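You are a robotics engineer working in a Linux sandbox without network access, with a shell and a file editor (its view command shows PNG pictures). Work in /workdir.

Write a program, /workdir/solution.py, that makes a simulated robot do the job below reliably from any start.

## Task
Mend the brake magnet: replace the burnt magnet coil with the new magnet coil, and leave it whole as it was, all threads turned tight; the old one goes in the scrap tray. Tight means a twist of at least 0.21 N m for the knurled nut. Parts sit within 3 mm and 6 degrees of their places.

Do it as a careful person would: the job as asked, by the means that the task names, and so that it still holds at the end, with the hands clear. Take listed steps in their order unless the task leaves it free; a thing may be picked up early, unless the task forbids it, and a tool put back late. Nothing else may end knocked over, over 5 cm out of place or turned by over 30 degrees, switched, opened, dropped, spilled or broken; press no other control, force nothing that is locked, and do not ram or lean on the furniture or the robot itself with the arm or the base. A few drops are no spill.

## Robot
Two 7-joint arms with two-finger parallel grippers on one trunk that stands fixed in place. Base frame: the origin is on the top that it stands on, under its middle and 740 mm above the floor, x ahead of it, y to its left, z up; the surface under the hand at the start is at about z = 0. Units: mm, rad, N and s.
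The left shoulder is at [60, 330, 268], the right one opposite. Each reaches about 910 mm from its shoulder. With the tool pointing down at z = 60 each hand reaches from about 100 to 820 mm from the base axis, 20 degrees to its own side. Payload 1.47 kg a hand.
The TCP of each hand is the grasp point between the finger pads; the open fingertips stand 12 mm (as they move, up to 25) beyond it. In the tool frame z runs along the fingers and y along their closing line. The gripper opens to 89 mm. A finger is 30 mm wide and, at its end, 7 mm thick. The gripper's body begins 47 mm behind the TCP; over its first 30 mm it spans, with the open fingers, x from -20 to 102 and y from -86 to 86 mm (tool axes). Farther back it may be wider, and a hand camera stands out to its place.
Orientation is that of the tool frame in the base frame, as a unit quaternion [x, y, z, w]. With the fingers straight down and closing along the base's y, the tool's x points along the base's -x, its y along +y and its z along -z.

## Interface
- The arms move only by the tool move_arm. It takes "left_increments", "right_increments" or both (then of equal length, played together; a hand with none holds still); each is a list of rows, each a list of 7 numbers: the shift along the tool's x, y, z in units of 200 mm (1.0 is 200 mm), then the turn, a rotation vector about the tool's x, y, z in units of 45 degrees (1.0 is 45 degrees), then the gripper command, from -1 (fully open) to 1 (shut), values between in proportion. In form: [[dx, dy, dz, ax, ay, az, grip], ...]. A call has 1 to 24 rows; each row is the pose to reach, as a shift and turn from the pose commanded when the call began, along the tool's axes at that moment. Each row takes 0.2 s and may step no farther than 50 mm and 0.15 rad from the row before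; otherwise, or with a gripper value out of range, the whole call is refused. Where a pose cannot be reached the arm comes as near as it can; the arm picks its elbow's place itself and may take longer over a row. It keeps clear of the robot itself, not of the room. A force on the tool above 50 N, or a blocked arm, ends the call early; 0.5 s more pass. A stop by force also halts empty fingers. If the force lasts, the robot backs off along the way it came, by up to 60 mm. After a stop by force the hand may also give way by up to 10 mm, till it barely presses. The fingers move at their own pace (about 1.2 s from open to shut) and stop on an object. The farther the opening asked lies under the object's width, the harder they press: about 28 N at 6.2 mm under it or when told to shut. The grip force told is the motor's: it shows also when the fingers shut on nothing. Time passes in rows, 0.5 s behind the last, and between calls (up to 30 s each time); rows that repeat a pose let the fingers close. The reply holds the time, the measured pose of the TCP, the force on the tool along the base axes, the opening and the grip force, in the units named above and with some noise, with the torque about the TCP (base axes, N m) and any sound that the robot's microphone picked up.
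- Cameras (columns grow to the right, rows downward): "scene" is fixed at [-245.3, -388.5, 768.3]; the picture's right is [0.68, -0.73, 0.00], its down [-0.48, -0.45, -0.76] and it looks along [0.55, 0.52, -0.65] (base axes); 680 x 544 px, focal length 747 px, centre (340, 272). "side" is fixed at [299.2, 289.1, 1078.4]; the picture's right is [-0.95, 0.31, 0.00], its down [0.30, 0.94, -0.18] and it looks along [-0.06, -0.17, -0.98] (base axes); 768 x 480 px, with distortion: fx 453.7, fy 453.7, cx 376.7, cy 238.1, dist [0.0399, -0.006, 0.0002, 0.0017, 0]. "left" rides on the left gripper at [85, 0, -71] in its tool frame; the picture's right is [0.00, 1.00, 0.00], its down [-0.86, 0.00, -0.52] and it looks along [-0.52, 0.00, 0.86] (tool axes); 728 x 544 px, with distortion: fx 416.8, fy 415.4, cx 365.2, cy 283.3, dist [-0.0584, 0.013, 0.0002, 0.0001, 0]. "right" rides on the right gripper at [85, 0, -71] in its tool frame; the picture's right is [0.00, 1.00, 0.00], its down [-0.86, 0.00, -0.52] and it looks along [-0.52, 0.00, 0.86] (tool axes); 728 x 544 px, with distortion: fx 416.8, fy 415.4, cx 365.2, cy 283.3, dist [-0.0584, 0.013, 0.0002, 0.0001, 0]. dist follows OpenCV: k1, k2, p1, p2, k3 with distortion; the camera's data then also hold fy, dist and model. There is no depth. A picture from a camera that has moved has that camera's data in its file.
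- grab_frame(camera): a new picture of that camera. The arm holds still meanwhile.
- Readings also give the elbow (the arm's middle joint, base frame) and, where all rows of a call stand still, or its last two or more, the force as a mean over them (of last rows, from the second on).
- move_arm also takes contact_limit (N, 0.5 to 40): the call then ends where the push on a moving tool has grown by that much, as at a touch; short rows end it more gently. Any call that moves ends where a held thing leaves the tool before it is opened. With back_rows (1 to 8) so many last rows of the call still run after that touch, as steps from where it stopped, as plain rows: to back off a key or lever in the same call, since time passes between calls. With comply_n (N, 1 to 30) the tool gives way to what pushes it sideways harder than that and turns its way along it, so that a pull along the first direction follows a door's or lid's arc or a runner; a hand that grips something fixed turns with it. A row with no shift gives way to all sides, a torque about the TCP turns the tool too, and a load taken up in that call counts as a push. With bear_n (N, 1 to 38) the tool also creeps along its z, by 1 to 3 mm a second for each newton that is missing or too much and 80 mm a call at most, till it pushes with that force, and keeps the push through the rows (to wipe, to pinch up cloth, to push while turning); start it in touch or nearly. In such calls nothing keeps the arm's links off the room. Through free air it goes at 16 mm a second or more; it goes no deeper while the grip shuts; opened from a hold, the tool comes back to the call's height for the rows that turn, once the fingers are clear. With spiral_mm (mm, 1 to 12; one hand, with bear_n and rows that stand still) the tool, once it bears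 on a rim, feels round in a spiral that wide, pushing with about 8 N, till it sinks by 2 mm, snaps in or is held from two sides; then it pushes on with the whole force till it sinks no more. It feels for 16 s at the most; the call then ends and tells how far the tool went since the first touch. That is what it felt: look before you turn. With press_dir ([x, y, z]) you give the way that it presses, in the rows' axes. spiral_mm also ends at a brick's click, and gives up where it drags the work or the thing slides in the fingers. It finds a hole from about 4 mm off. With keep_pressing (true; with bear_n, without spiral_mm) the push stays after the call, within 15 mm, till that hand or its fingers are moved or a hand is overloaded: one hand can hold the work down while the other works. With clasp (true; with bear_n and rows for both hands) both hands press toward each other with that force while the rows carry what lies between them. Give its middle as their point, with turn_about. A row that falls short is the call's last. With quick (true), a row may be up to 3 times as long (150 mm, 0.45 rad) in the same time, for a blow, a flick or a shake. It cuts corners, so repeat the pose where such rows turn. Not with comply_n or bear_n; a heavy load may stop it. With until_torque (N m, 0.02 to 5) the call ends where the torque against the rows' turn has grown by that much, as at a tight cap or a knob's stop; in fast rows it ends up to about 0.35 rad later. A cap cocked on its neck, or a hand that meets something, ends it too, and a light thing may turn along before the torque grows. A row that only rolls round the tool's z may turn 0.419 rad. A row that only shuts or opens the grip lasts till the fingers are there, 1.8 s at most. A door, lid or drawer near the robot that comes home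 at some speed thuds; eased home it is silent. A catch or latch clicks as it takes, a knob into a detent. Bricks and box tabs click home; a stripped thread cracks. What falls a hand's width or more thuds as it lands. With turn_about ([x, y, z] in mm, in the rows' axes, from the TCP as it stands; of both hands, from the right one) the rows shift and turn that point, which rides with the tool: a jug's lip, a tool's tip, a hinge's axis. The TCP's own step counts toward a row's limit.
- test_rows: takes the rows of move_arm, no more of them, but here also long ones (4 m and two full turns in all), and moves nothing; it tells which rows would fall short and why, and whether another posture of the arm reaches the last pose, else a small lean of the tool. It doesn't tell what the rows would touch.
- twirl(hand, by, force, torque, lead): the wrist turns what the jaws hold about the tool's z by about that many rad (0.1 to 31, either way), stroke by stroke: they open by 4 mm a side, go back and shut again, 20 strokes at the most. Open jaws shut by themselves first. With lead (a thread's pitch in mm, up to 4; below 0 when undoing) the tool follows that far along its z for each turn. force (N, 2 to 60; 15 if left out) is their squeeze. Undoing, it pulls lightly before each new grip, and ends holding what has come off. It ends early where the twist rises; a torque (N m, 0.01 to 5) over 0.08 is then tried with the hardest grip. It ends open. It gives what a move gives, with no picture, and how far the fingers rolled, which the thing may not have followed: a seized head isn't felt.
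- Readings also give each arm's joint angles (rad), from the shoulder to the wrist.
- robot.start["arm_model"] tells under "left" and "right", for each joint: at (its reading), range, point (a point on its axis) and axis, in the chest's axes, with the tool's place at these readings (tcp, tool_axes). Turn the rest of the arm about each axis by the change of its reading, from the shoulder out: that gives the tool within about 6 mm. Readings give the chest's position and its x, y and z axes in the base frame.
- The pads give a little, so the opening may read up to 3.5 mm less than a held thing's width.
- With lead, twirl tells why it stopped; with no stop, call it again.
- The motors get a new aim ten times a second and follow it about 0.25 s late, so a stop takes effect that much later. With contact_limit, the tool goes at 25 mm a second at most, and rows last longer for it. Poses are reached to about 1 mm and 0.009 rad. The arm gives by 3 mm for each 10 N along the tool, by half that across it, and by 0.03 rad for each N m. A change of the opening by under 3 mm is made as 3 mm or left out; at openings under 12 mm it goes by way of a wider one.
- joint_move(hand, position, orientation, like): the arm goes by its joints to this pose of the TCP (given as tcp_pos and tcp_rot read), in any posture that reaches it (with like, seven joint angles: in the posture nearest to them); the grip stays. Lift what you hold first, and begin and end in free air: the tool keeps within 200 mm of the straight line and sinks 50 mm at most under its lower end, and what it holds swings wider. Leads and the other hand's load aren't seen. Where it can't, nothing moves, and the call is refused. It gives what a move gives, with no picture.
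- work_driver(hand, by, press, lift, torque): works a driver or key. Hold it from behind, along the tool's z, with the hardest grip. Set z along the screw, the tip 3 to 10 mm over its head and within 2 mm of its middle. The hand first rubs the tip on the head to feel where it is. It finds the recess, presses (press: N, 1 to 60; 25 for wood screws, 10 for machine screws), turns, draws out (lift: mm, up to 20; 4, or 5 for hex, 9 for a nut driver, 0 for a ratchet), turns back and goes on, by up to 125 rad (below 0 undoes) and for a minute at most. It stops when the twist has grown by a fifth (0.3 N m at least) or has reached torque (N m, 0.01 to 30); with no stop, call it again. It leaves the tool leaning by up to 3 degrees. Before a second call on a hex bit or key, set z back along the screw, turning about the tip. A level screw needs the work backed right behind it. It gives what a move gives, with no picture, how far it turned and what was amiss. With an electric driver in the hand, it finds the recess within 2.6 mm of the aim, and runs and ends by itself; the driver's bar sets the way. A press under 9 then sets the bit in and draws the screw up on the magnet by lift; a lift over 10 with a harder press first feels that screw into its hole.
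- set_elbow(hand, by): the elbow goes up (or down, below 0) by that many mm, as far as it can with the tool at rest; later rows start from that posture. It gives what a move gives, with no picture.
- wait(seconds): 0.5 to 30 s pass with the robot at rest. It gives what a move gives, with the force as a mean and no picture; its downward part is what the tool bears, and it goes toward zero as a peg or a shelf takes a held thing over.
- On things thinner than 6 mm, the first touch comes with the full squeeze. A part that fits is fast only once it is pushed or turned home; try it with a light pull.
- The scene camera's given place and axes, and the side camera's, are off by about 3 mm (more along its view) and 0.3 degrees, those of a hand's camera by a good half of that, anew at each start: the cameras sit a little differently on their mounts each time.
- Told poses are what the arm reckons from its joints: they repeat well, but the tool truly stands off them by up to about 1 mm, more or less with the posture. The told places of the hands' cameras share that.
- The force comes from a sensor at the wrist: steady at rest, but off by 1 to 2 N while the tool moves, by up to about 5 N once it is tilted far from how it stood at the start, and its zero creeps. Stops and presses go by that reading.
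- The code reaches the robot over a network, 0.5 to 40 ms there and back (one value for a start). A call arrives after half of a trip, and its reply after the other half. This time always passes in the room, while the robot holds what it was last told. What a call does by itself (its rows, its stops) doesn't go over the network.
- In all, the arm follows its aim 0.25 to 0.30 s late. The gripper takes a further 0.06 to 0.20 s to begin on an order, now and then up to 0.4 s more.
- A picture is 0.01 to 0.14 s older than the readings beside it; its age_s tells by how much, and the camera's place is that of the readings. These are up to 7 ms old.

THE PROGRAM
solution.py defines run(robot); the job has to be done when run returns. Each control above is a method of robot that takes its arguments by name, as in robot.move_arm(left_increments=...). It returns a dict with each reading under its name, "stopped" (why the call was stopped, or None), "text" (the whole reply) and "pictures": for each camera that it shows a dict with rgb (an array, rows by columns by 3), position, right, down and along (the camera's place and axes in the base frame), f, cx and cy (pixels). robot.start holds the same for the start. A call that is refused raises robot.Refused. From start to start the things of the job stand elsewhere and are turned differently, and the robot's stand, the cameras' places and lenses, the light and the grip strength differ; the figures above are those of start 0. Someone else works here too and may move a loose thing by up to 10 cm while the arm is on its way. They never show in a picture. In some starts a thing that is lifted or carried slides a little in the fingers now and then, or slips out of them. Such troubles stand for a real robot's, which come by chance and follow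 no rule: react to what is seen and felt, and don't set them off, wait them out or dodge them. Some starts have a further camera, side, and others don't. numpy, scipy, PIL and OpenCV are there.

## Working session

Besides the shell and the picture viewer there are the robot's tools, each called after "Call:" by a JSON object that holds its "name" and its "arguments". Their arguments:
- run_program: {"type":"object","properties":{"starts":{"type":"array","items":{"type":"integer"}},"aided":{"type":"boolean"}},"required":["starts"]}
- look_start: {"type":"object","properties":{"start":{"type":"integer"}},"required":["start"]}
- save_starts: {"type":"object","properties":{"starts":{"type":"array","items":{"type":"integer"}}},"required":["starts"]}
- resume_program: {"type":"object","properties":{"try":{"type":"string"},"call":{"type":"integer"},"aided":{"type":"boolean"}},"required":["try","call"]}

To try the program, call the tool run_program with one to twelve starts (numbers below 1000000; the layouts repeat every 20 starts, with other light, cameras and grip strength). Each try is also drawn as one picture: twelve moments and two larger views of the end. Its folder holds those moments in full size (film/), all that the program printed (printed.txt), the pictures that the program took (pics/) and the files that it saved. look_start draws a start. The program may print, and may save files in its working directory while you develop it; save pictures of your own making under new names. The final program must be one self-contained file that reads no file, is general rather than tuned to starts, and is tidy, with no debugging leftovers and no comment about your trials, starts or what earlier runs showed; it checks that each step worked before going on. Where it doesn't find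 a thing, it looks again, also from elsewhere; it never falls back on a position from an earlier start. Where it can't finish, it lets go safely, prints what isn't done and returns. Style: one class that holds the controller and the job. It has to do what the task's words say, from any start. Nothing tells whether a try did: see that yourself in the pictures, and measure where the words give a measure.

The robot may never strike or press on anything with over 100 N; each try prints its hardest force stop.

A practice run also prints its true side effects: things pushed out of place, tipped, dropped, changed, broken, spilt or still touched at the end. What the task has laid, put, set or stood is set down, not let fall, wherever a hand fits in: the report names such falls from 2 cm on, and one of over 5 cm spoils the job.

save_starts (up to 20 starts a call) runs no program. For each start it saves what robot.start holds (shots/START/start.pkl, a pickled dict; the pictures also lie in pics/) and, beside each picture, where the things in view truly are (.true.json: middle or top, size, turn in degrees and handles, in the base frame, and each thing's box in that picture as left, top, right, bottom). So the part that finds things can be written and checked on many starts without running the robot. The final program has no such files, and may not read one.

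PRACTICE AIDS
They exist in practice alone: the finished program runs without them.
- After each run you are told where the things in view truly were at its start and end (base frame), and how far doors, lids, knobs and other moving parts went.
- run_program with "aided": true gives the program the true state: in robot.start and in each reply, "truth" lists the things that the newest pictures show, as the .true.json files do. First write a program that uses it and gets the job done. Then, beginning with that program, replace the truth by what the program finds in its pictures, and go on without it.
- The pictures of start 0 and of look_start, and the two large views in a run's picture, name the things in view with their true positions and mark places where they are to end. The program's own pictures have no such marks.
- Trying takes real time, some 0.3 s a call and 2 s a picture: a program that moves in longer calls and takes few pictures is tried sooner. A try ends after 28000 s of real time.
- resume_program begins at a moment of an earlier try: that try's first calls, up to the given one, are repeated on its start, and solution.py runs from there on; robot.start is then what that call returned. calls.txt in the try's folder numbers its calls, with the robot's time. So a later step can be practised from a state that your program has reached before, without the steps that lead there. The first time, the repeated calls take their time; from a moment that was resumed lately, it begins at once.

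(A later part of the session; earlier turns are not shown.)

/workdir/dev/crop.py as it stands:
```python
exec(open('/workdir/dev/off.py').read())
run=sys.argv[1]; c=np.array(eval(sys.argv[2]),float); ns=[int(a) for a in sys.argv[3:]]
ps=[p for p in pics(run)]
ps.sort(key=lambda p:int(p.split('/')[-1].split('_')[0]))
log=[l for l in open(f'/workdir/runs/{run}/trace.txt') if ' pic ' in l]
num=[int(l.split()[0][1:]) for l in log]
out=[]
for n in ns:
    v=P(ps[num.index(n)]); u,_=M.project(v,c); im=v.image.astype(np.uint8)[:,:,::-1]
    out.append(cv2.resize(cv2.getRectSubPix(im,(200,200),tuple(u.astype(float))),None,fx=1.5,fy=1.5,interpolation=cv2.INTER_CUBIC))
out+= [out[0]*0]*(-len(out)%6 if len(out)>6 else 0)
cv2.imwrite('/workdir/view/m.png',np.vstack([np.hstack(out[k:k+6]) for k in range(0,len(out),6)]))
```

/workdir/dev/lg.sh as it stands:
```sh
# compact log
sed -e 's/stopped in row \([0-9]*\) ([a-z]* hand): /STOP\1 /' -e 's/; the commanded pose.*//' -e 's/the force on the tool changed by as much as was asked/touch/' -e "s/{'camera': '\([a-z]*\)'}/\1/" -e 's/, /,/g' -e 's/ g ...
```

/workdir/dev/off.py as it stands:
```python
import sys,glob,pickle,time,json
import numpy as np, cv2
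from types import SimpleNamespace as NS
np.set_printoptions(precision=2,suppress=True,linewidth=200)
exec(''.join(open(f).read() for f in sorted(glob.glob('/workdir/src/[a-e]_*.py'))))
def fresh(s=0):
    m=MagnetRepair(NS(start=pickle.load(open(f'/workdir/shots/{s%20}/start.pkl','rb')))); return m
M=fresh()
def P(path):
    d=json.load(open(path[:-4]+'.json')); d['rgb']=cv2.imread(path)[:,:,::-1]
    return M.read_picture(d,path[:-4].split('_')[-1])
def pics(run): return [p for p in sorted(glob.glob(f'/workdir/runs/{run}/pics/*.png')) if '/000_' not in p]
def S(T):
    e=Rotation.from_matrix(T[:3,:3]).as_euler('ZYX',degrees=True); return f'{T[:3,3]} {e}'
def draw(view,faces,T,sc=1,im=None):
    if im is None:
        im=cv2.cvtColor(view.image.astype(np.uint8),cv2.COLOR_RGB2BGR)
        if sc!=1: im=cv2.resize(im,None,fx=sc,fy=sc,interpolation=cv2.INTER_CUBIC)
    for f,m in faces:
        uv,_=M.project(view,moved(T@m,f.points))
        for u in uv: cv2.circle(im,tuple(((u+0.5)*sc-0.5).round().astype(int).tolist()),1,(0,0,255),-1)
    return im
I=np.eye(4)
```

```bash
cd /workdir; for s in 10 11; do echo == $s; sh dev/lg.sh runs/020_start$s 230 | awk '/done: put the new coil/{f=1} f' | grep -v "candidate\|TRUE {" | head -48; done
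```

```text
== 10
done: put the new coil on the core
   grip right [30.   28.    0.    1.57  0.    0.  ] 16.0 False 34.9497220666338
  .202 373s r jaws<approach<pick<fetch n1 p=[246.0,-0.4,170.3] yaw=270.0 t=0 F=[0.2,0.9,0.1] Tz=0.0 w=30.0 q3=-0.1
  .203 377s r travel<approach<pick<fetch n17 p=[516.6,-180.7,263.8] yaw=-87.7 t=30 F=[0.1,1.5,2.4] Tz=0.08 w=30.0 q3=-0.5 STOP17 the force on the tool passed its limit at 50 N (the readings are from after the stop)
trying again: the hand met something
  .204 378s r jaws<stand_clear n1 p=[516.1,-180.7,266.7] yaw=-87.6 t=30 F=[-1.6,0.4,6.1] Tz=0.0 w=43.2 q3=-0.5
   grip right [30.   28.    0.    1.57  0.    0.  ] 16.0 False 34.9497220666338
  .206 380s r jaws<approach<pick<fetch n1 p=[516.2,-180.4,264.1] yaw=-87.6 t=30 F=[-0.9,1.1,2.6] Tz=0.05 w=30.0 q3=-0.5
  .207 381s r travel<approach<pick<fetch n3 p=[523.0,-180.3,262.0] yaw=-87.4 t=26 F=[-1.7,1.7,5.2] Tz=0.06 w=29.6 q3=-0.5 STOP3 the force on the tool passed its limit at 60 N (the readings are from after the stop)
trying again: the hand met something
  .208 383s r jaws<stand_clear n1 p=[523.1,-180.5,265.0] yaw=-87.4 t=25 F=[-2.0,0.3,5.9] Tz=0.04 w=42.8 q3=-0.5
   grip right [30.   28.    0.    1.57  0.    0.  ] 16.0 False 34.9497220666338
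  .210 385s r jaws<approach<pick<fetch n1 p=[523.3,-180.5,262.3] yaw=-87.4 t=25 F=[-1.2,0.8,1.4] Tz=0.05 w=29.6 q3=-0.5
  .211 386s r travel<approach<pick<fetch n3 p=[525.9,-180.2,260.7] yaw=-87.0 t=24 F=[0.5,1.1,1.0] Tz=0.06 w=26.8 q3=-0.5 STOP3 the force on the tool passed its limit at 57 N (the readings are from after the stop)
trying again: the hand met something
  .212 387s r jaws<stand_clear n1 p=[526.2,-180.2,262.9] yaw=-86.9 t=24 F=[-1.6,0.8,6.4] Tz=0.06 w=40.0 q3=-0.5
   grip right [30.   28.    0.    1.57  0.    0.  ] 16.0 False 34.9497220666338
  .214 389s r jaws<approach<pick<fetch n1 p=[525.7,-180.5,261.0] yaw=-87.0 t=24 F=[-1.0,0.7,3.5] Tz=0.06 w=29.6 q3=-0.5
  .215 390s r travel<approach<pick<fetch n3 p=[529.3,-179.6,259.0] yaw=-86.8 t=22 F=[-1.2,2.1,3.1] Tz=0.09 w=29.1 q3=-0.5 STOP3 the force on the tool passed its limit at 63 N (the readings are from after the stop)
trying again: the hand met something
  .216 391s r jaws<stand_clear n1 p=[530.1,-180.5,261.3] yaw=-86.7 t=22 F=[-1.9,0.4,6.5] Tz=0.04 w=42.4 q3=-0.5
   grip right [30.   28.    0.    1.57  0.    0.  ] 16.0 False 34.9497220666338
  .218 392s r jaws<approach<pick<fetch n1 p=[529.8,-180.1,258.9] yaw=-86.9 t=22 F=[-1.3,0.5,3.5] Tz=0.02 w=30.0 q3=-0.5
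  .219 395s r travel<approach<pick<fetch n8 p=[522.2,-179.3,256.7] yaw=-87.1 t=26 F=[-1.8,1.7,5.4] Tz=0.08 w=22.4 q3=-0.5 STOP8 the force on the tool passed its limit at 58 N (the readings are from after the stop)
trying again: the hand met something
  .220 397s r jaws<stand_clear n1 p=[522.4,-179.2,259.2] yaw=-87.1 t=25 F=[-1.5,0.5,5.2] Tz=0.05 w=36.0 q3=-0.5
   grip right [30.   28.    0.    1.57  0.    0.  ] 16.0 False 34.9497220666338
  .222 398s r jaws<approach<pick<fetch n1 p=[522.7,-179.2,258.2] yaw=-87.1 t=25 F=[-1.1,0.5,4.2] Tz=0.03 w=29.1 q3=-0.5
  .223 399s r travel<approach<pick<fetch n3 p=[529.1,-178.5,257.3] yaw=-87.0 t=22 F=[-2.1,1.3,5.4] Tz=0.09 w=29.1 q3=-0.5 STOP3 the force on the tool passed its limit at 76 N (the readings are from after the stop)
trying again: the hand met something
  .224 401s r jaws<stand_clear n1 p=[529.1,-178.3,260.2] yaw=-86.9 t=21 F=[-1.8,0.9,5.4] Tz=0.06 w=42.4 q3=-0.5
   grip right [30.   28.    0.    1.57  0.    0.  ] 16.0 False 34.9497220666338
  .226 403s r jaws<approach<pick<fetch n1 p=[528.7,-178.6,257.9] yaw=-86.9 t=22 F=[-0.7,0.6,1.4] Tz=0.03 w=29.1 q3=-0.5
  .227 405s r travel<approach<pick<fetch n8 p=[522.8,-179.7,257.7] yaw=-87.2 t=25 F=[-2.0,0.4,6.2] Tz=0.05 w=28.8 q3=-0.5 STOP8 the force on the tool passed its limit at 71 N (the readings are from after the stop)
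trying again: the hand met something
  .228 407s r jaws<stand_clear n1 p=[523.1,-179.4,260.5] yaw=-87.1 t=25 F=[-1.1,1.0,5.3] Tz=0.07 w=42.0 q3=-0.5
   grip right [30.   28.    0.    1.57  0.    0.  ] 16.0 False 34.9497220666338
  .230 409s r jaws<approach<pick<fetch n1 p=[523.0,-179.6,258.3] yaw=-87.1 t=25 F=[-1.0,0.5,2.9] Tz=0.03 w=29.6 q3=-0.5
  .231 410s r travel<approach<pick<fetch n3 p=[528.9,-179.1,257.3] yaw=-87.2 t=23 F=[1.1,0.8,5.7] Tz=0.05 w=24.8 q3=-0.5 STOP3 the force on the tool passed its limit at 59 N (the readings are from after the stop)
trying again: the hand met something
  .232 412s r jaws<stand_clear n1 p=[529.2,-179.1,259.6] yaw=-87.3 t=23 F=[-0.8,0.7,4.6] Tz=0.07 w=38.4 q3=-0.5
   grip right [30.   28.    0.    1.57  0.    0.  ] 16.0 False 34.9497220666338
  .234 414s r jaws<approach<pick<fetch n1 p=[529.2,-179.3,258.3] yaw=-87.2 t=23 F=[-0.9,0.9,2.8] Tz=0.05 w=30.0 q3=-0.5
  .235 416s r travel<approach<pick<fetch n8 p=[513.4,-179.0,260.9] yaw=-87.4 t=31 F=[0.6,1.5,2.5] Tz=0.1 w=30.4 q3=-0.4 STOP8 the force on the tool passed its limit at 50 N (the readings are from after the stop)
trying again: the hand met something
  .236 416s r jaws<stand_clear n1 p=[513.3,-178.9,263.6] yaw=-87.3 t=30 F=[-1.3,0.7,5.6] Tz=0.08 w=43.6 q3=-0.4
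   grip right [30.   28.    0.    1.57  0.    0.  ] 16.0 False 34.9497220666338
  .238 418s r jaws<approach<pick<fetch n1 p=[513.4,-179.5,261.1] yaw=-87.5 t=31 F=[0.4,0.3,1.6] Tz=0.03 w=29.6 q3=-0.4
== 11
done: put the new coil on the core
   grip right [ 0.    0.   19.06  3.14  0.    0.  ] 34.0 True 0.11802706642025669
  .148 266s r jaws<approach<pick<fetch n1 p=[145.1,47.5,170.2] yaw=270.0 t=0 F=[-0.4,-0.2,0.3] Tz=-0.01 w=47.5 q3=-0.4
  .149 270s r travel<approach<pick<fetch n20 p=[245.2,185.5,169.5] yaw=60.0 t=0 F=[-0.4,-0.2,0.0] Tz=0.0 w=47.5 q3=-0.4
  .150 272s r travel<approach<pick<fetch n4 p=[269.5,210.7,169.4] yaw=90.3 t=0 F=[-0.5,-0.3,0.1] Tz=-0.01 w=47.5 q3=-0.3
  .151 pic right picture<approach<pick<fetch
  .152 273s r travel<approach<pick<fetch n1 p=[269.2,209.4,169.8] yaw=89.7 t=0 F=[-0.4,-0.2,0.0] Tz=-0.01 w=47.5 q3=-0.3
  .153 279s r slide<pick<fetch<bring_over_stud n24 p=[268.2,208.7,27.4] yaw=89.7 t=0 F=[-0.5,0.0,0.3] Tz=0.0 w=47.5 q3=-0.3
  .154 281s r jaws<pick<fetch<bring_over_stud n1 p=[268.7,208.4,27.5] yaw=89.7 t=0 F=[1.6,-0.7,0.1] Tz=-0.11 w=34.1 q3=-0.3
  .155 284s r slide<pick<fetch<bring_over_stud n11 p=[268.6,208.8,169.8] yaw=89.7 t=0 F=[-0.3,0.0,-4.2] Tz=0.0 w=34.1 q3=-0.3
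  .157 286s r travel<bring_over_stud<put_on n7 p=[144.6,48.4,175.8] yaw=89.8 t=0 F=[-0.3,0.0,-3.9] Tz=-0.01 w=34.1 q3=-0.2
  .158 pic right picture<see_in_hand<regauge<bring_over_stud
   TRUE held [ 1.6   0.34 19.8 ] 0
   in hand keeper bar [-0.06  0.54 -0.13  0.02  0.13  0.08] 0.69
   held [ 0.55  0.54 19.37] [-0.  0. -1.]
  .159 287s r travel<bring_over_stud<put_on n1 p=[145.0,48.3,149.0] yaw=90.2 t=0 F=[-0.7,-0.2,-4.1] Tz=-0.01 w=34.1 q3=-0.2
  .160 290s r slide<lower<put_on n14 p=[144.8,48.7,113.7] yaw=90.2 t=0 F=[-0.4,-0.1,-4.0] Tz=-0.01 w=34.1 q3=-0.2 STOP14 touch
   left 0.3240861121876861
  .161 292s r jaws<let_go<put_on n1 p=[144.8,48.7,113.8] yaw=90.2 t=0 F=[-0.3,-0.3,0.2] Tz=-0.01 w=47.5 q3=-0.2
  .162 293s r slide<let_go<put_on n3 p=[144.8,48.8,169.8] yaw=90.1 t=0 F=[-0.3,-0.2,-0.1] Tz=-0.01 w=47.5 q3=-0.2
  .163 pic right picture<check_home<put_on
   home keeper bar [-0.79  0.25 -3.49  0.01  0.05  0.  ] 0.5890117324415791
trying again: the keeper bar is not seated
  .164 294s r jaws<stand_clear n1 p=[144.6,48.8,169.6] yaw=90.2 t=0 F=[-0.3,-0.3,-0.3] Tz=-0.01 w=61.7 q3=-0.2
looking for the keeper bar
  .165 296s r jaws<look_round<search<locate n1 p=[144.6,48.8,169.5] yaw=90.2 t=0 F=[-0.3,-0.2,0.0] Tz=-0.01 w=88.8 q3=-0.2
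  .167 300s r travel<look_from<look_round<search n18 p=[97.9,-2.0,230.1] yaw=227.5 t=0 F=[-0.4,-0.1,0.4] Tz=-0.01 w=88.8 q3=-0.4
  .168 pic right picture<look_from<look_round<search
  .170 302s r travel<look_from<look_round<search n8 p=[76.8,64.5,229.8] yaw=167.1 t=0 F=[-0.2,-0.2,0.4] Tz=-0.01 w=88.8 q3=-0.3
  .171 pic right picture<look_from<look_round<search
  .173 305s r travel<look_from<look_round<search n8 p=[125.2,115.8,230.2] yaw=107.0 t=0 F=[-0.2,0.2,0.5] Tz=0.0 w=88.8 q3=-0.2
  .174 pic right picture<look_from<look_round<search
  .176 307s r travel<look_from<look_round<search n8 p=[193.0,99.9,230.1] yaw=47.5 t=0 F=[-0.4,-0.4,0.2] Tz=-0.01 w=88.8 q3=-0.2
  .177 pic right picture<look_from<look_round<search
  .179 309s r travel<look_from<look_round<search n8 p=[213.8,33.6,229.6] yaw=-12.9 t=0 F=[-0.5,-0.2,0.2] Tz=-0.01 w=88.8 q3=-0.3
  .180 pic right picture<look_from<look_round<search
  .182 312s r travel<look_from<look_round<search n8 p=[166.5,-18.1,229.9] yaw=-72.6 t=0 F=[-0.6,-0.1,0.2] Tz=-0.01 w=88.8 q3=-0.1
  .183 pic right picture<look_from<look_round<search
   found [[ -0.81   0.32   0.5 ]
 [267.03 -47.08  15.54]]
   grip right [37.25 27.05  0.    1.56 -0.21 -0.21] 16.0 False 22.854262006199008
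  .185 343s r jaws<approach<pick<fetch n1 p=[165.8,-18.0,229.8] yaw=-72.8 t=0 F=[-0.5,-0.3,0.2] Tz=-0.02 w=30.5 q3=-0.1
  .186 347s r travel<approach<pick<fetch n17 p=[328.8,-148.4,180.6] yaw=249.2 t=32 F=[0.9,-0.9,30.1] Tz=-0.12 w=30.5 q3=-0.8
  .187 348s r travel<approach<pick<fetch n1 p=[330.0,-148.9,181.6] yaw=249.3 t=32 F=[-2.6,-3.0,9.1] Tz=-0.17 w=30.5 q3=-0.7 STOP1 the force on the tool passed its limit at 54 N (the readings are from after the stop)
trying again: the hand met something
  .188 350s r jaws<stand_clear n1 p=[330.1,-149.5,181.4] yaw=249.2 t=32 F=[-0.5,-0.2,0.5] Tz=-0.06 w=44.4 q3=-0.7
   grip right [37.25 27.05  0.    1.56 -0.21 -0.21] 16.0 False 22.854262006199008
  .190 352s r jaws<approach<pick<fetch n1 p=[330.1,-149.6,181.4] yaw=249.2 t=32 F=[-0.7,0.0,0.3] Tz=-0.05 w=30.5 q3=-0.7
```

View /workdir/runs/020_start10/film.png

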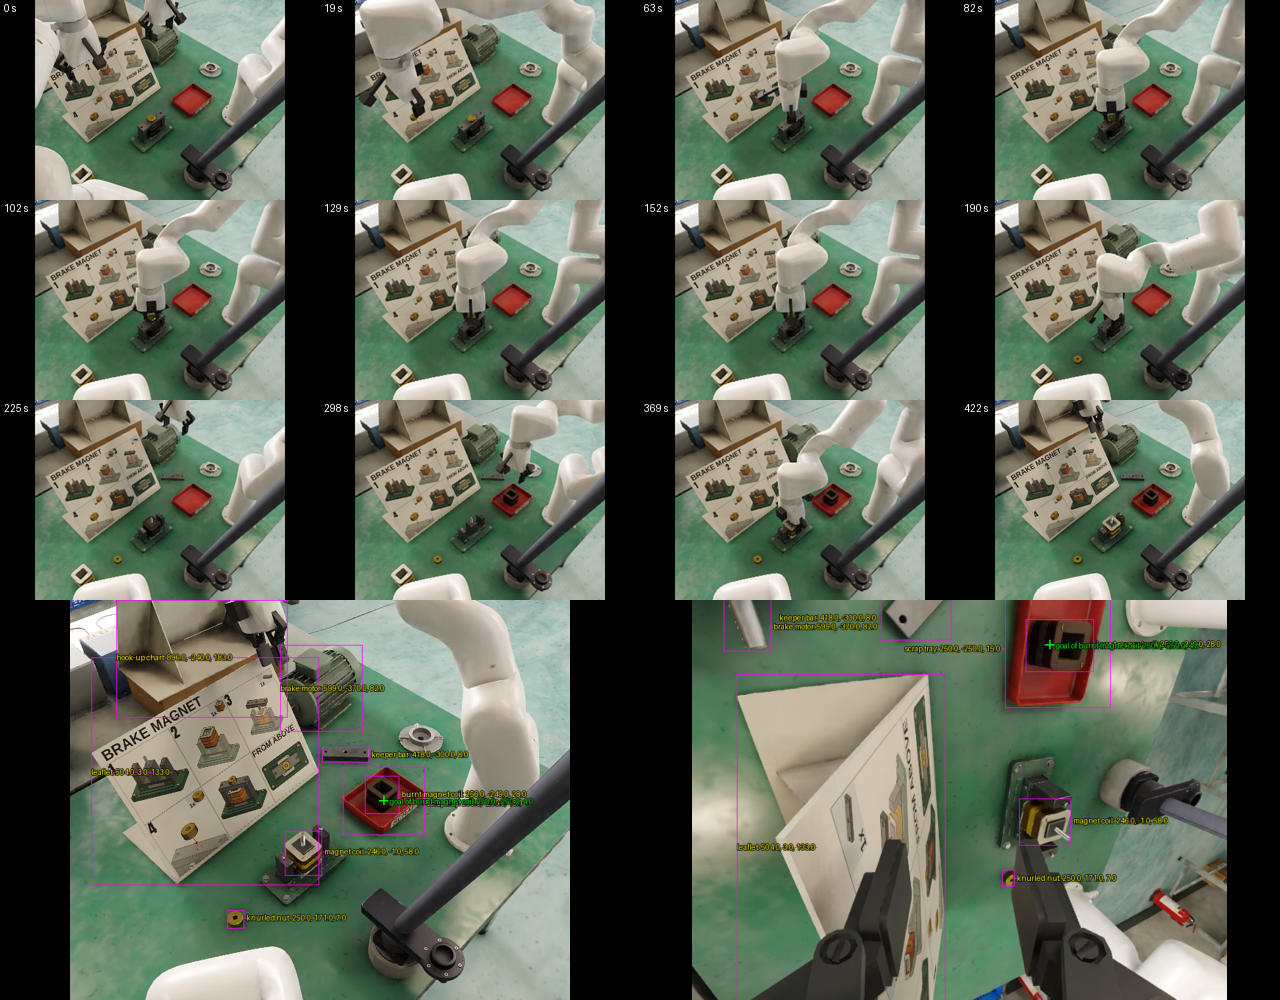

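```bash
cd /workdir && sh dev/lg.sh runs/020_start10 200 | awk '/done: take the nut off/{f=1} /done: take the keeper/{f=0} f' | grep -v "pic right picture<look_from" | awk '!s[$0]++' | head -70; echo; sh dev/lg.sh runs/020_start11 200 | grep "candidate" | head -20
```

```text
done: take the nut off
   grip right [ 0.    0.   19.06  3.14  0.    0.  ] 34.0 True 0.16460216728281693
  .90 184s r jaws<approach<pick<put_aside n1 p=[248.4,170.2,170.2] yaw=134.8 t=1 F=[0.2,0.5,0.0] Tz=0.01 w=48.0 q3=-1.1
  .91 185s r travel<approach<pick<put_aside n6 p=[246.0,0.5,170.4] yaw=90.1 t=0 F=[0.4,0.6,0.5] Tz=0.01 w=48.0 q3=-2.0
  .92 188s r slide<pick<put_aside n10 p=[245.6,1.2,112.8] yaw=90.3 t=0 F=[0.3,0.7,0.1] Tz=0.01 w=48.0 q3=-1.8
  .93 pic right picture<see_in_hand<learn_bias<pick
   in hand keeper bar [-1.29 -0.13  1.64 -0.02 -1.94  0.19] 0.67
  .94 190s r jaws<pick<put_aside n1 p=[245.4,1.1,112.8] yaw=90.3 t=0 F=[-0.9,-0.4,2.2] Tz=-0.09 w=34.0 q3=-1.8
  .95 192s r slide<pick<put_aside n5 p=[245.2,0.1,170.1] yaw=90.3 t=0 F=[0.5,0.6,-4.5] Tz=0.0 w=34.0 q3=-2.0
  .96 test reachable<fits_at<park<put_aside (row 7: the arm would meet the robot's body; short by 76.0 mm and 0.0 rad; no clear posture reaches the last pose from h
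  .97 test reachable<fits_at<park<put_aside (row 8: the arm would meet the robot's body; short by 42.0 mm and 0.332 rad; another posture of the arm reaches the last
  .98 test reachable<fits_at<park<put_aside (row 7: the arm would meet the robot's body; short by 103.0 mm and 0.0 rad; no clear posture reaches the last pose from 
  .99 test reachable<fits_at<park<put_aside (row 8: the arm would meet the robot's body; short by 36.0 mm and 0.332 rad; another posture of the arm reaches the last
  .100 test reachable<fits_at<park<put_aside (row 11: the arm would meet the robot's body; short by 5.0 mm and 0.0 rad; another posture of the arm reaches the last p
  .101 test reachable<fits_at<park<put_aside (row 8: the arm would meet the robot's body; short by 5.0 mm and 0.035 rad; another posture of the arm reaches the last 
  .102 test reachable<fits_at<park<put_aside (row 10: the arm would meet the robot's body; short by 13.0 mm and 0.0 rad; no clear posture reaches the last pose from 
  .103 test reachable<fits_at<park<put_aside (row 8: the arm would meet the robot's body; short by 39.0 mm and 0.227 rad; another posture of the arm reaches the last
  .104 test reachable<fits_at<park<put_aside (row 8: the arm would meet the robot's body; short by 30.0 mm and 0.157 rad; another posture of the arm reaches the last
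  .105 test reachable<fits_at<park<put_aside (row 7: the arm would meet the robot's body; short by 20.0 mm and 0.087 rad; no clear posture reaches the last pose from
  .106 test reachable<fits_at<park<put_aside (row 10: the arm would meet the robot's body; short by 13.0 mm and 0.0 rad; another posture of the arm reaches the last 
  .107 test reachable<fits_at<park<put_aside (row 13: the arm would meet the robot's body; short by 70.0 mm and 0.0 rad; another posture of the arm reaches the last 
  .109 200s r travel<set_down<park<put_aside n20 p=[401.5,-317.4,315.5] yaw=45.0 t=36 F=[0.0,1.0,-3.9] Tz=-0.04 w=34.0 q3=-2.8
  .110 201s r travel<set_down<park<put_aside n7 p=[401.5,-316.6,109.9] yaw=44.8 t=36 F=[0.3,0.6,-4.2] Tz=-0.03 w=34.0 q3=-2.5
  .111 pic right picture<see_in_hand<regauge<set_down
   TRUE held [-1.31  0.56 18.72] 36
   in hand keeper bar [ 0.68  0.89  0.89  0.01  0.07 -0.37] 0.76
   held [-0.05  0.89 19.65] [-0. -0. -1.]
  .112 203s r travel<set_down<park<put_aside n1 p=[400.7,-317.2,110.2] yaw=44.9 t=36 F=[0.1,0.5,-3.8] Tz=-0.02 w=34.0 q3=-2.5
  .113 205s r slide<lower<set_down<park n9 p=[400.7,-317.7,69.7] yaw=45.0 t=36 F=[0.1,0.8,-3.7] Tz=-0.04 w=34.0 q3=-2.5
  .114 207s r slide<lower<set_down<park n13 p=[401.3,-317.0,54.7] yaw=45.0 t=36 F=[-0.3,1.4,-2.9] Tz=-0.06 w=34.0 q3=-2.5 STOP9 touch
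  .115 208s r jaws<let_go<set_down<park n1 p=[401.5,-317.5,55.0] yaw=45.0 t=36 F=[0.2,1.4,0.4] Tz=-0.06 w=47.6 q3=-2.5
  .116 210s r slide<let_go<set_down<park n6 p=[341.9,-376.4,170.3] yaw=44.7 t=36 F=[0.3,1.0,0.8] Tz=-0.05 w=47.6 q3=-2.7
looking for the keeper bar
  .117 213s r slide<rise_to<swing_to<use n10 p=[341.7,-376.1,364.9] yaw=44.7 t=36 F=[0.3,0.8,0.2] Tz=-0.03 w=47.6 q3=-2.9
  .118 217s r swing_to<use<search<locate n0 p=[328.8,-60.5,375.2] yaw=45.2 t=0 F=[0.5,0.4,0.1] Tz=0.0 w=47.6 q3=0.0
  .119 218s r jaws<look_round<search<locate n1 p=[328.9,-60.5,375.1] yaw=45.2 t=0 F=[0.4,0.3,0.4] Tz=0.0 w=88.4 q3=0.0
  .121 222s r travel<look_from<look_round<search n17 p=[346.6,-279.0,229.5] yaw=153.2 t=0 F=[0.3,0.6,0.7] Tz=0.0 w=88.4 q3=-0.6
   TRUE {'name': 'keeper bar','centre': [418.0,-300.0,8.0],'yaw': -136.0,'tilt': 0,'foot_top_z': [0.0,16.0]}
  .124 225s r travel<look_from<look_round<search n11 p=[408.4,-290.6,299.4] yaw=93.1 t=0 F=[0.3,0.4,0.3] Tz=0.01 w=88.4 q3=-0.5
  .127 228s r travel<look_from<look_round<search n10 p=[426.5,-299.5,299.5] yaw=33.2 t=0 F=[0.0,0.8,0.2] Tz=0.01 w=88.4 q3=-0.3
  .130 230s r travel<look_from<look_round<search n10 p=[428.0,-319.5,300.3] yaw=-27.0 t=0 F=[0.2,0.6,0.4] Tz=0.01 w=88.4 q3=-0.2
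  .133 233s r travel<look_from<look_round<search n10 p=[411.1,-330.0,300.0] yaw=-87.0 t=0 F=[0.0,0.9,0.5] Tz=0.0 w=88.4 q3=-0.1
  .136 236s r travel<look_from<look_round<search n10 p=[351.5,-348.7,229.8] yaw=213.2 t=0 F=[0.3,0.8,-0.3] Tz=0.0 w=88.4 q3=0.1
   candidate [ 418.97 -298.89    4.16    0.11    0.01    0.78] [ 0.05 -0.09  0.99] 0.4422772529479878
   candidate [ 418.99 -298.88    4.12    0.11    0.01    0.78] [ 0.05 -0.09  0.99] 0.4430357189875724
   candidate [ 419.72 -303.06    6.01   -0.03   -0.6    -2.3 ] [-0.15  0.43  0.89] 0.32106109605239747
   candidate [ 419.66 -301.62   10.68    0.25   -0.31   -2.35] [-0.27  0.15  0.95] 0.40310497649441096
   candidate [ 418.27 -298.84   17.13    0.68    0.27    0.75] [ 0.45 -0.47  0.75] 0.38510828388129476
   candidate [ 418.32 -298.82   17.41    0.69    0.27    0.74] [ 0.46 -0.48  0.75] 0.3794500004206252
   candidate [ 419.61 -302.47    6.96    0.18   -0.44   -2.34] [-0.26  0.26  0.93] 0.39586885061659044
   candidate [ 417.4  -296.8     3.36    0.48    0.16    0.76] [ 0.31 -0.36  0.88] 0.37267934832835115
   candidate [ 418.18 -298.95   17.45    0.69    0.27    0.74] [ 0.46 -0.48  0.75] 0.3780655964816235
   candidate [ 418.98 -301.85   19.31    0.12   -0.87   -2.24] [-0.33  0.55  0.77] 0.0
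   candidate [ 426.56 -160.3     6.      0.47   -1.07   -1.34] [-0.83  0.29  0.48] 0.4443975935126927
   candidate [ 441.59 -161.68  -23.45   -0.13   -1.3    -1.39] [-0.58  0.72  0.37] 0.0
   candidate [ 424.09 -152.89   10.41    0.83   -0.79   -1.37] [-0.87 -0.04  0.5 ] 0.49068089961757694
   candidate [ 414.85 -156.48   29.4     1.24   -0.48   -1.38] [-0.86 -0.36  0.36] 0.0
   found [[  -0.87   -0.04    0.5 ]
 [ 424.09 -152.89   10.41]]

   candidate [268.96 -49.26   9.74  -0.58  -0.4    1.15] [-0.57  0.22  0.79] 0.4280919179070628
   candidate [266.97 -49.46   8.03   0.12   0.1    1.18] [ 0.14 -0.04  0.99] 0.0
   candidate [266.35 -46.81  16.37   0.7   -1.01  -1.73] [-0.82  0.31  0.49] 0.48474914338981395
   candidate [267.03 -47.07  15.54   0.68  -1.01  -1.74] [-0.81  0.32  0.5 ] 0.5091758038679013
   candidate [267.03 -47.08  15.54   0.68  -1.01  -1.74] [-0.81  0.32  0.5 ] 0.5091924314565698
   candidate [271.92 -54.67   7.64   0.2   -1.4   -1.77] [-0.59  0.72  0.36] 0.0
   candidate [267.77 -39.72  17.36   0.63  -1.02  -1.75] [-0.78  0.35  0.52] 0.41764912263252635
   candidate [266.35 -46.79  16.38   0.7   -1.01  -1.73] [-0.82  0.31  0.49] 0.48201378883700685
   candidate [267.02 -47.1   15.54   0.68  -1.01  -1.74] [-0.81  0.32  0.5 ] 0.5090512587742337
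   candidate [266.35 -46.8   16.39   0.7   -1.01  -1.73] [-0.82  0.31  0.49] 0.47798021902282833
   candidate [143.13  49.83 105.22   0.81   0.91   1.4 ] [0.89 0.05 0.45] 0.3549569675125935
   candidate [133.51  45.72  87.91   0.02   1.38   1.35] [0.68 0.67 0.31] 0.0
   candidate [138.6   45.31  88.74  -0.39   0.74   1.73] [0.12 0.66 0.74] 0.0
   candidate [138.69  46.27  98.69   0.53   1.22   1.36] [0.87 0.35 0.35] 0.0
```

```bash
cd /workdir && grep -h "home \|rise \|entered\|   left" runs/020_start*/trace.txt runs/018*/trace.txt; sh dev/lg.sh runs/020_start8 200 | awk '/home keeper/{f=1} /done: put the keeper/{f=0} f' | grep -v "look_from" | awk '!s[$0]++' | head -60
```

```text
   rise 0.29657816103677703 0.8663788311968192
   left -0.2829990027358633
   home new coil [-0.3  -0.33  0.5   0.01  0.01  0.  ] 0.7992283323669475
   left -0.8598347157108179
   home keeper bar [0.03 0.15 0.72 0.02 0.02 0.  ] 0.5456589051575412
   entered 5.8341253195926015
   rise 8.051996748957151 0.8951655831509624
   home knurled nut [ 0.26 -0.23  0.86  0.02  0.01  0.  ] 0.8933031585344001
   rise 0.327518048609619 0.8895352648737791
   left -0.1863228226858098
   home new coil [ 0.57 -0.4   0.67  0.    0.   -0.  ] 0.7376940100154074
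   left -0.9233141161299017
   home keeper bar [-0.75  0.33 -1.64 -0.    0.02 -0.  ] 0.7015771035695607
   entered 7.151740611017232
   rise 8.57432789904857 0.8689747665098386
   home knurled nut [ 0.19 -0.22  1.18  0.02  0.02  0.  ] 0.8911993204595319
   rise 0.6089397917669146 0.7861260263814193
   left 0.7281964490236987
   home new coil [-0.84 -0.56  0.36  0.01 -0.    0.  ] 0.7851006925995624
   rise 0.302650237012287 0.7770262485184897
   left -1.0923836962795406
   home new coil [-0.6  -0.26  0.66  0.01  0.    0.  ] 0.7893208980932693
   left 0.3240861121876861
   home keeper bar [-0.79  0.25 -3.49  0.01  0.05  0.  ] 0.5890117324415791
   rise 0.3361916313723725 0.8058214188084606
   left -0.3302057046600737
   home new coil [ 0.48 -0.24  0.76 -0.01  0.    0.  ] 0.7555739739596777
   left 0.30991082947487314
   home keeper bar [-0.41  0.23 -2.   -0.01  0.02 -0.  ] 0.6452326931942554
   entered 7.00259412947409
   rise 7.627433483718164 0.8548436895820538
   home knurled nut [ 0.01 -0.33  0.75  0.02  0.01 -0.  ] 0.9059370843039466
   rise 0.8094284618989462 0.9024648205649143
   left -0.5856539982240321
   home new coil [ 0.28 -0.55  1.2   0.02 -0.01 -0.  ] 0.7329957571501224
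   left -0.5555557333442209
   home keeper bar [ 0.64 -0.93  1.17  0.   -0.01 -0.  ] 0.592446951749941
   entered 6.2543753902635615
   rise 7.539083665325919 0.759551127869356
   home knurled nut [-0.31 -0.36  0.62  0.03  0.01  0.  ] 0.8755703818937025
   rise -1.4248677152369424 0.4723042645889749
   left 0.4617846671217194
   home new coil [-0.5   0.22  0.48 -0.    0.   -0.  ] 0.6723645869298913
   left -0.4171261135904274
   home keeper bar [-0.2  -0.74  0.45  0.   -0.01 -0.  ] 0.5617181526592354
   entered 8.614916737199849
   rise 6.213299829318302 0.5735945743244452
   home knurled nut [-0.75 -0.49  0.12  0.03  0.01 -0.  ] 0.8381662776721905
   rise 0.7660222763705207 0.8842653032823282
   left -0.36499711646331434
   home new coil [ 0.28 -0.34  0.46  0.01  0.01 -0.  ] 0.7262473694112945
   left -0.6488893630647539
   home keeper bar [-1.33 -0.05 -3.56 -0.01  0.06 -0.01] 0.6782828662424496
   entered 5.156079908201093
   rise 8.04722680980315 0.8885526734053243
   home knurled nut [ 0.12 -0.17  0.53  0.03  0.03 -0.  ] 0.9207528566021449
   rise 0.4949537843128553 0.7014630031048047
   left -0.5238082985427752
   home new coil [ 0.91 -0.45  0.66  0.01  0.01 -0.01] 0.6847187810667525
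   left -1.2587758822813129
   home keeper bar [ 0.41 -0.05 -1.14 -0.01  0.02 -0.  ] 0.5375269002958177
   entered 7.741521407184791
   rise 8.63263062117798 0.7838613101975527
   home knurled nut [-0.12 -0.42  0.53  0.03  0.01 -0.  ] 0.8416397011367022
   home keeper bar [-1.33 -0.05 -3.56 -0.01  0.06 -0.01] 0.6782828662424496
trying again: the keeper bar is not seated
  .161 290s r jaws<stand_clear n1 p=[145.4,48.1,170.4] yaw=89.6 t=1 F=[0.8,-0.1,-0.2] Tz=0.0 w=61.6 q3=-1.2
looking for the keeper bar
  .162 292s r jaws<look_round<search<locate n1 p=[145.4,48.1,170.4] yaw=89.6 t=1 F=[0.8,-0.2,-0.2] Tz=0.0 w=88.8 q3=-1.2
   TRUE {'name': 'keeper bar','centre': [145.0,50.0,94.0],'yaw': -91.0,'tilt': 0,'foot_top_z': [86.0,102.0]}
   candidate [157.44 -39.71   7.97  -0.02  -0.05   1.58] [-0.04 -0.02  1.  ] 0.0
   candidate [158.52   9.73   5.36  -0.05   0.05   1.56] [-0.    0.06  1.  ] 0.0
   candidate [146.11  50.49 113.01   0.87   0.87   1.38] [ 0.9  -0.    0.44] 0.0
   candidate [132.82  41.96  84.27  -0.11   1.35   1.33] [0.62 0.71 0.33] 0.0
   candidate [139.36  45.1   99.84   0.43   1.12   1.38] [0.82 0.35 0.46] 0.0
   candidate [137.53  44.11  88.19  -0.35   0.79   1.67] [0.19 0.66 0.73] 0.0
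   candidate [145.62  49.34  97.22  -0.06   0.01   1.58] [-0.03  0.04  1.  ] 0.3614935360932997
   candidate [146.05  50.51 112.83   0.86   0.87   1.38] [ 0.9  -0.    0.44] 0.0
   candidate [144.29  48.71 110.26   0.85  -0.89  -1.4 ] [-0.9   0.03  0.44] 0.362445827463548
   candidate [141.41  71.9   91.55  -0.86   1.57   1.61] [0.02 1.   0.03] 0.0
   candidate [18.52 28.35  3.06  1.45 -0.96 -2.52] [-0.8   0.48  0.35] 0.0
   candidate [45.7  -0.2   2.8  -1.64  1.3   1.96] [-0.65  0.76 -0.05] 0.0
   found [[ -0.9    0.03   0.44]
 [144.29  48.71 110.26]]
   grip right [ 0.   28.   -0.   -0.   -2.22  2.22] 16.0 False 13.06406893862923
  .182 339s r jaws<approach<pick<fetch n1 p=[165.4,-17.1,230.0] yaw=-72.5 t=0 F=[0.3,-0.6,-0.2] Tz=-0.01 w=30.4 q3=-0.5
  .183 344s r travel<approach<pick<fetch n20 p=[171.5,35.9,185.3] yaw=56.6 t=21 F=[1.0,0.0,-0.4] Tz=0.01 w=30.4 q3=-1.2
  .184 345s r travel<approach<pick<fetch n6 p=[173.9,49.1,169.9] yaw=88.3 t=26 F=[0.4,0.1,-1.4] Tz=0.01 w=30.4 q3=-1.4
  .185 348s r slide<pick<fetch<bring_over_stud n7 p=[156.5,48.7,135.3] yaw=88.3 t=26 F=[0.5,0.1,-0.9] Tz=0.01 w=30.4 q3=-1.5
  .186 349s r jaws<pick<fetch<bring_over_stud n1 p=[156.1,48.6,135.4] yaw=88.6 t=26 F=[0.2,-0.1,-0.9] Tz=0.0 w=5.6 q3=-1.5
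  .187 350s r jaws<pick<fetch<bring_over_stud n1 p=[156.0,48.6,135.4] yaw=88.4 t=26 F=[0.3,-0.1,-1.0] Tz=-0.01 w=29.6 q3=-1.5
  .188 351s r slide<pick<fetch<bring_over_stud n2 p=[172.4,48.7,170.3] yaw=88.4 t=25 F=[0.5,-0.1,-1.5] Tz=-0.02 w=29.6 q3=-1.4
trying again: the keeper bar was missed
  .189 352s r jaws<stand_clear n1 p=[172.3,48.7,170.2] yaw=88.5 t=26 F=[0.6,-0.2,-1.7] Tz=-0.01 w=43.6 q3=-1.4
  .190 355s r slide<rise_to<swing_to<use n10 p=[172.4,48.8,365.2] yaw=88.5 t=26 F=[1.0,-0.1,-1.3] Tz=-0.01 w=43.6 q3=-1.1
  .191 358s r swing_to<use<search<locate n0 p=[328.4,-61.4,374.1] yaw=44.9 t=0 F=[0.3,-0.8,-0.3] Tz=0.0 w=43.6 q3=0.0
  .192 359s r jaws<look_round<search<locate n1 p=[328.3,-61.3,374.6] yaw=44.9 t=0 F=[0.1,-1.0,-1.1] Tz=-0.01 w=88.8 q3=0.0
   candidate [155.35 -40.87   6.38   0.05   0.01   1.57] [ 0.04 -0.02  1.  ] 0.0
   candidate [158.7   10.28   5.63  -0.08  -0.01   1.55] [-0.06  0.05  1.  ] 0.0
   candidate [133.14  42.44  84.8   -0.09   1.38   1.29] [0.65 0.7  0.29] 0.0
   candidate [137.43  44.16  88.29  -0.34   0.79   1.67] [0.19 0.66 0.73] 0.0
   candidate [145.4   50.84 111.92   0.84   0.87   1.38] [0.89 0.   0.45] 0.0
   candidate [124.82  46.11  63.91  -0.49   1.25   1.59] [0.26 0.89 0.38] 0.0
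   candidate [145.42  50.85 112.     0.84   0.87   1.38] [0.89 0.   0.45] 0.0
   candidate [144.13  49.72  95.21  -0.02  -0.01   1.55] [-0.02  0.01  1.  ] 0.594724112711223
   candidate [150.16  65.9  122.09  -0.14   1.69   1.11] [ 0.69  0.72 -0.01] 0.0
   candidate [136.47  73.27  83.2   -0.94   1.59   1.63] [-0.04  1.    0.  ] 0.0
   candidate [13.48 23.71 -5.74  1.46 -0.93 -2.52] [-0.81  0.46  0.36] 0.0
   candidate [43.98 -1.88 -0.88 -1.7   1.29  2.  ] [-0.69  0.72 -0.05] 0.0
   found [[ -0.02   0.01   1.  ]
 [144.13  49.72  95.21]]
```

```bash
cd /workdir && sed -i 's/(200,200)/(W,W)/; s/fx=1.5,fy=1.5/fx=300\/W,fy=300\/W/; s/^out=\[\]/import os; W=int(os.environ.get("W",200)); out=[]/' dev/crop.py && W=260 python3 dev/crop.py 020_start10 '(418,-300,8)' 122 125 128 131 134 137 && cp view/m.png view/m1.png && W=400 python3 dev/crop.py 020_start11 '(145,50,94)' 168 171 174 177 180 183 && cp view/m.png view/m2.png && W=400 python3 dev/crop.py 020_start8 '(145,50,94)' $(grep " pic " runs/020_start8/trace.txt | awk '{n=substr($1,2); if(n>161&&n<182) print n}') && python3 -c "
import cv2,numpy as np
cv2.imwrite('view/m.png',np.vstack([cv2.imread(f'view/{n}.png') for n in ('m1','m2','m')]))"
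```

```text
(no output)
```

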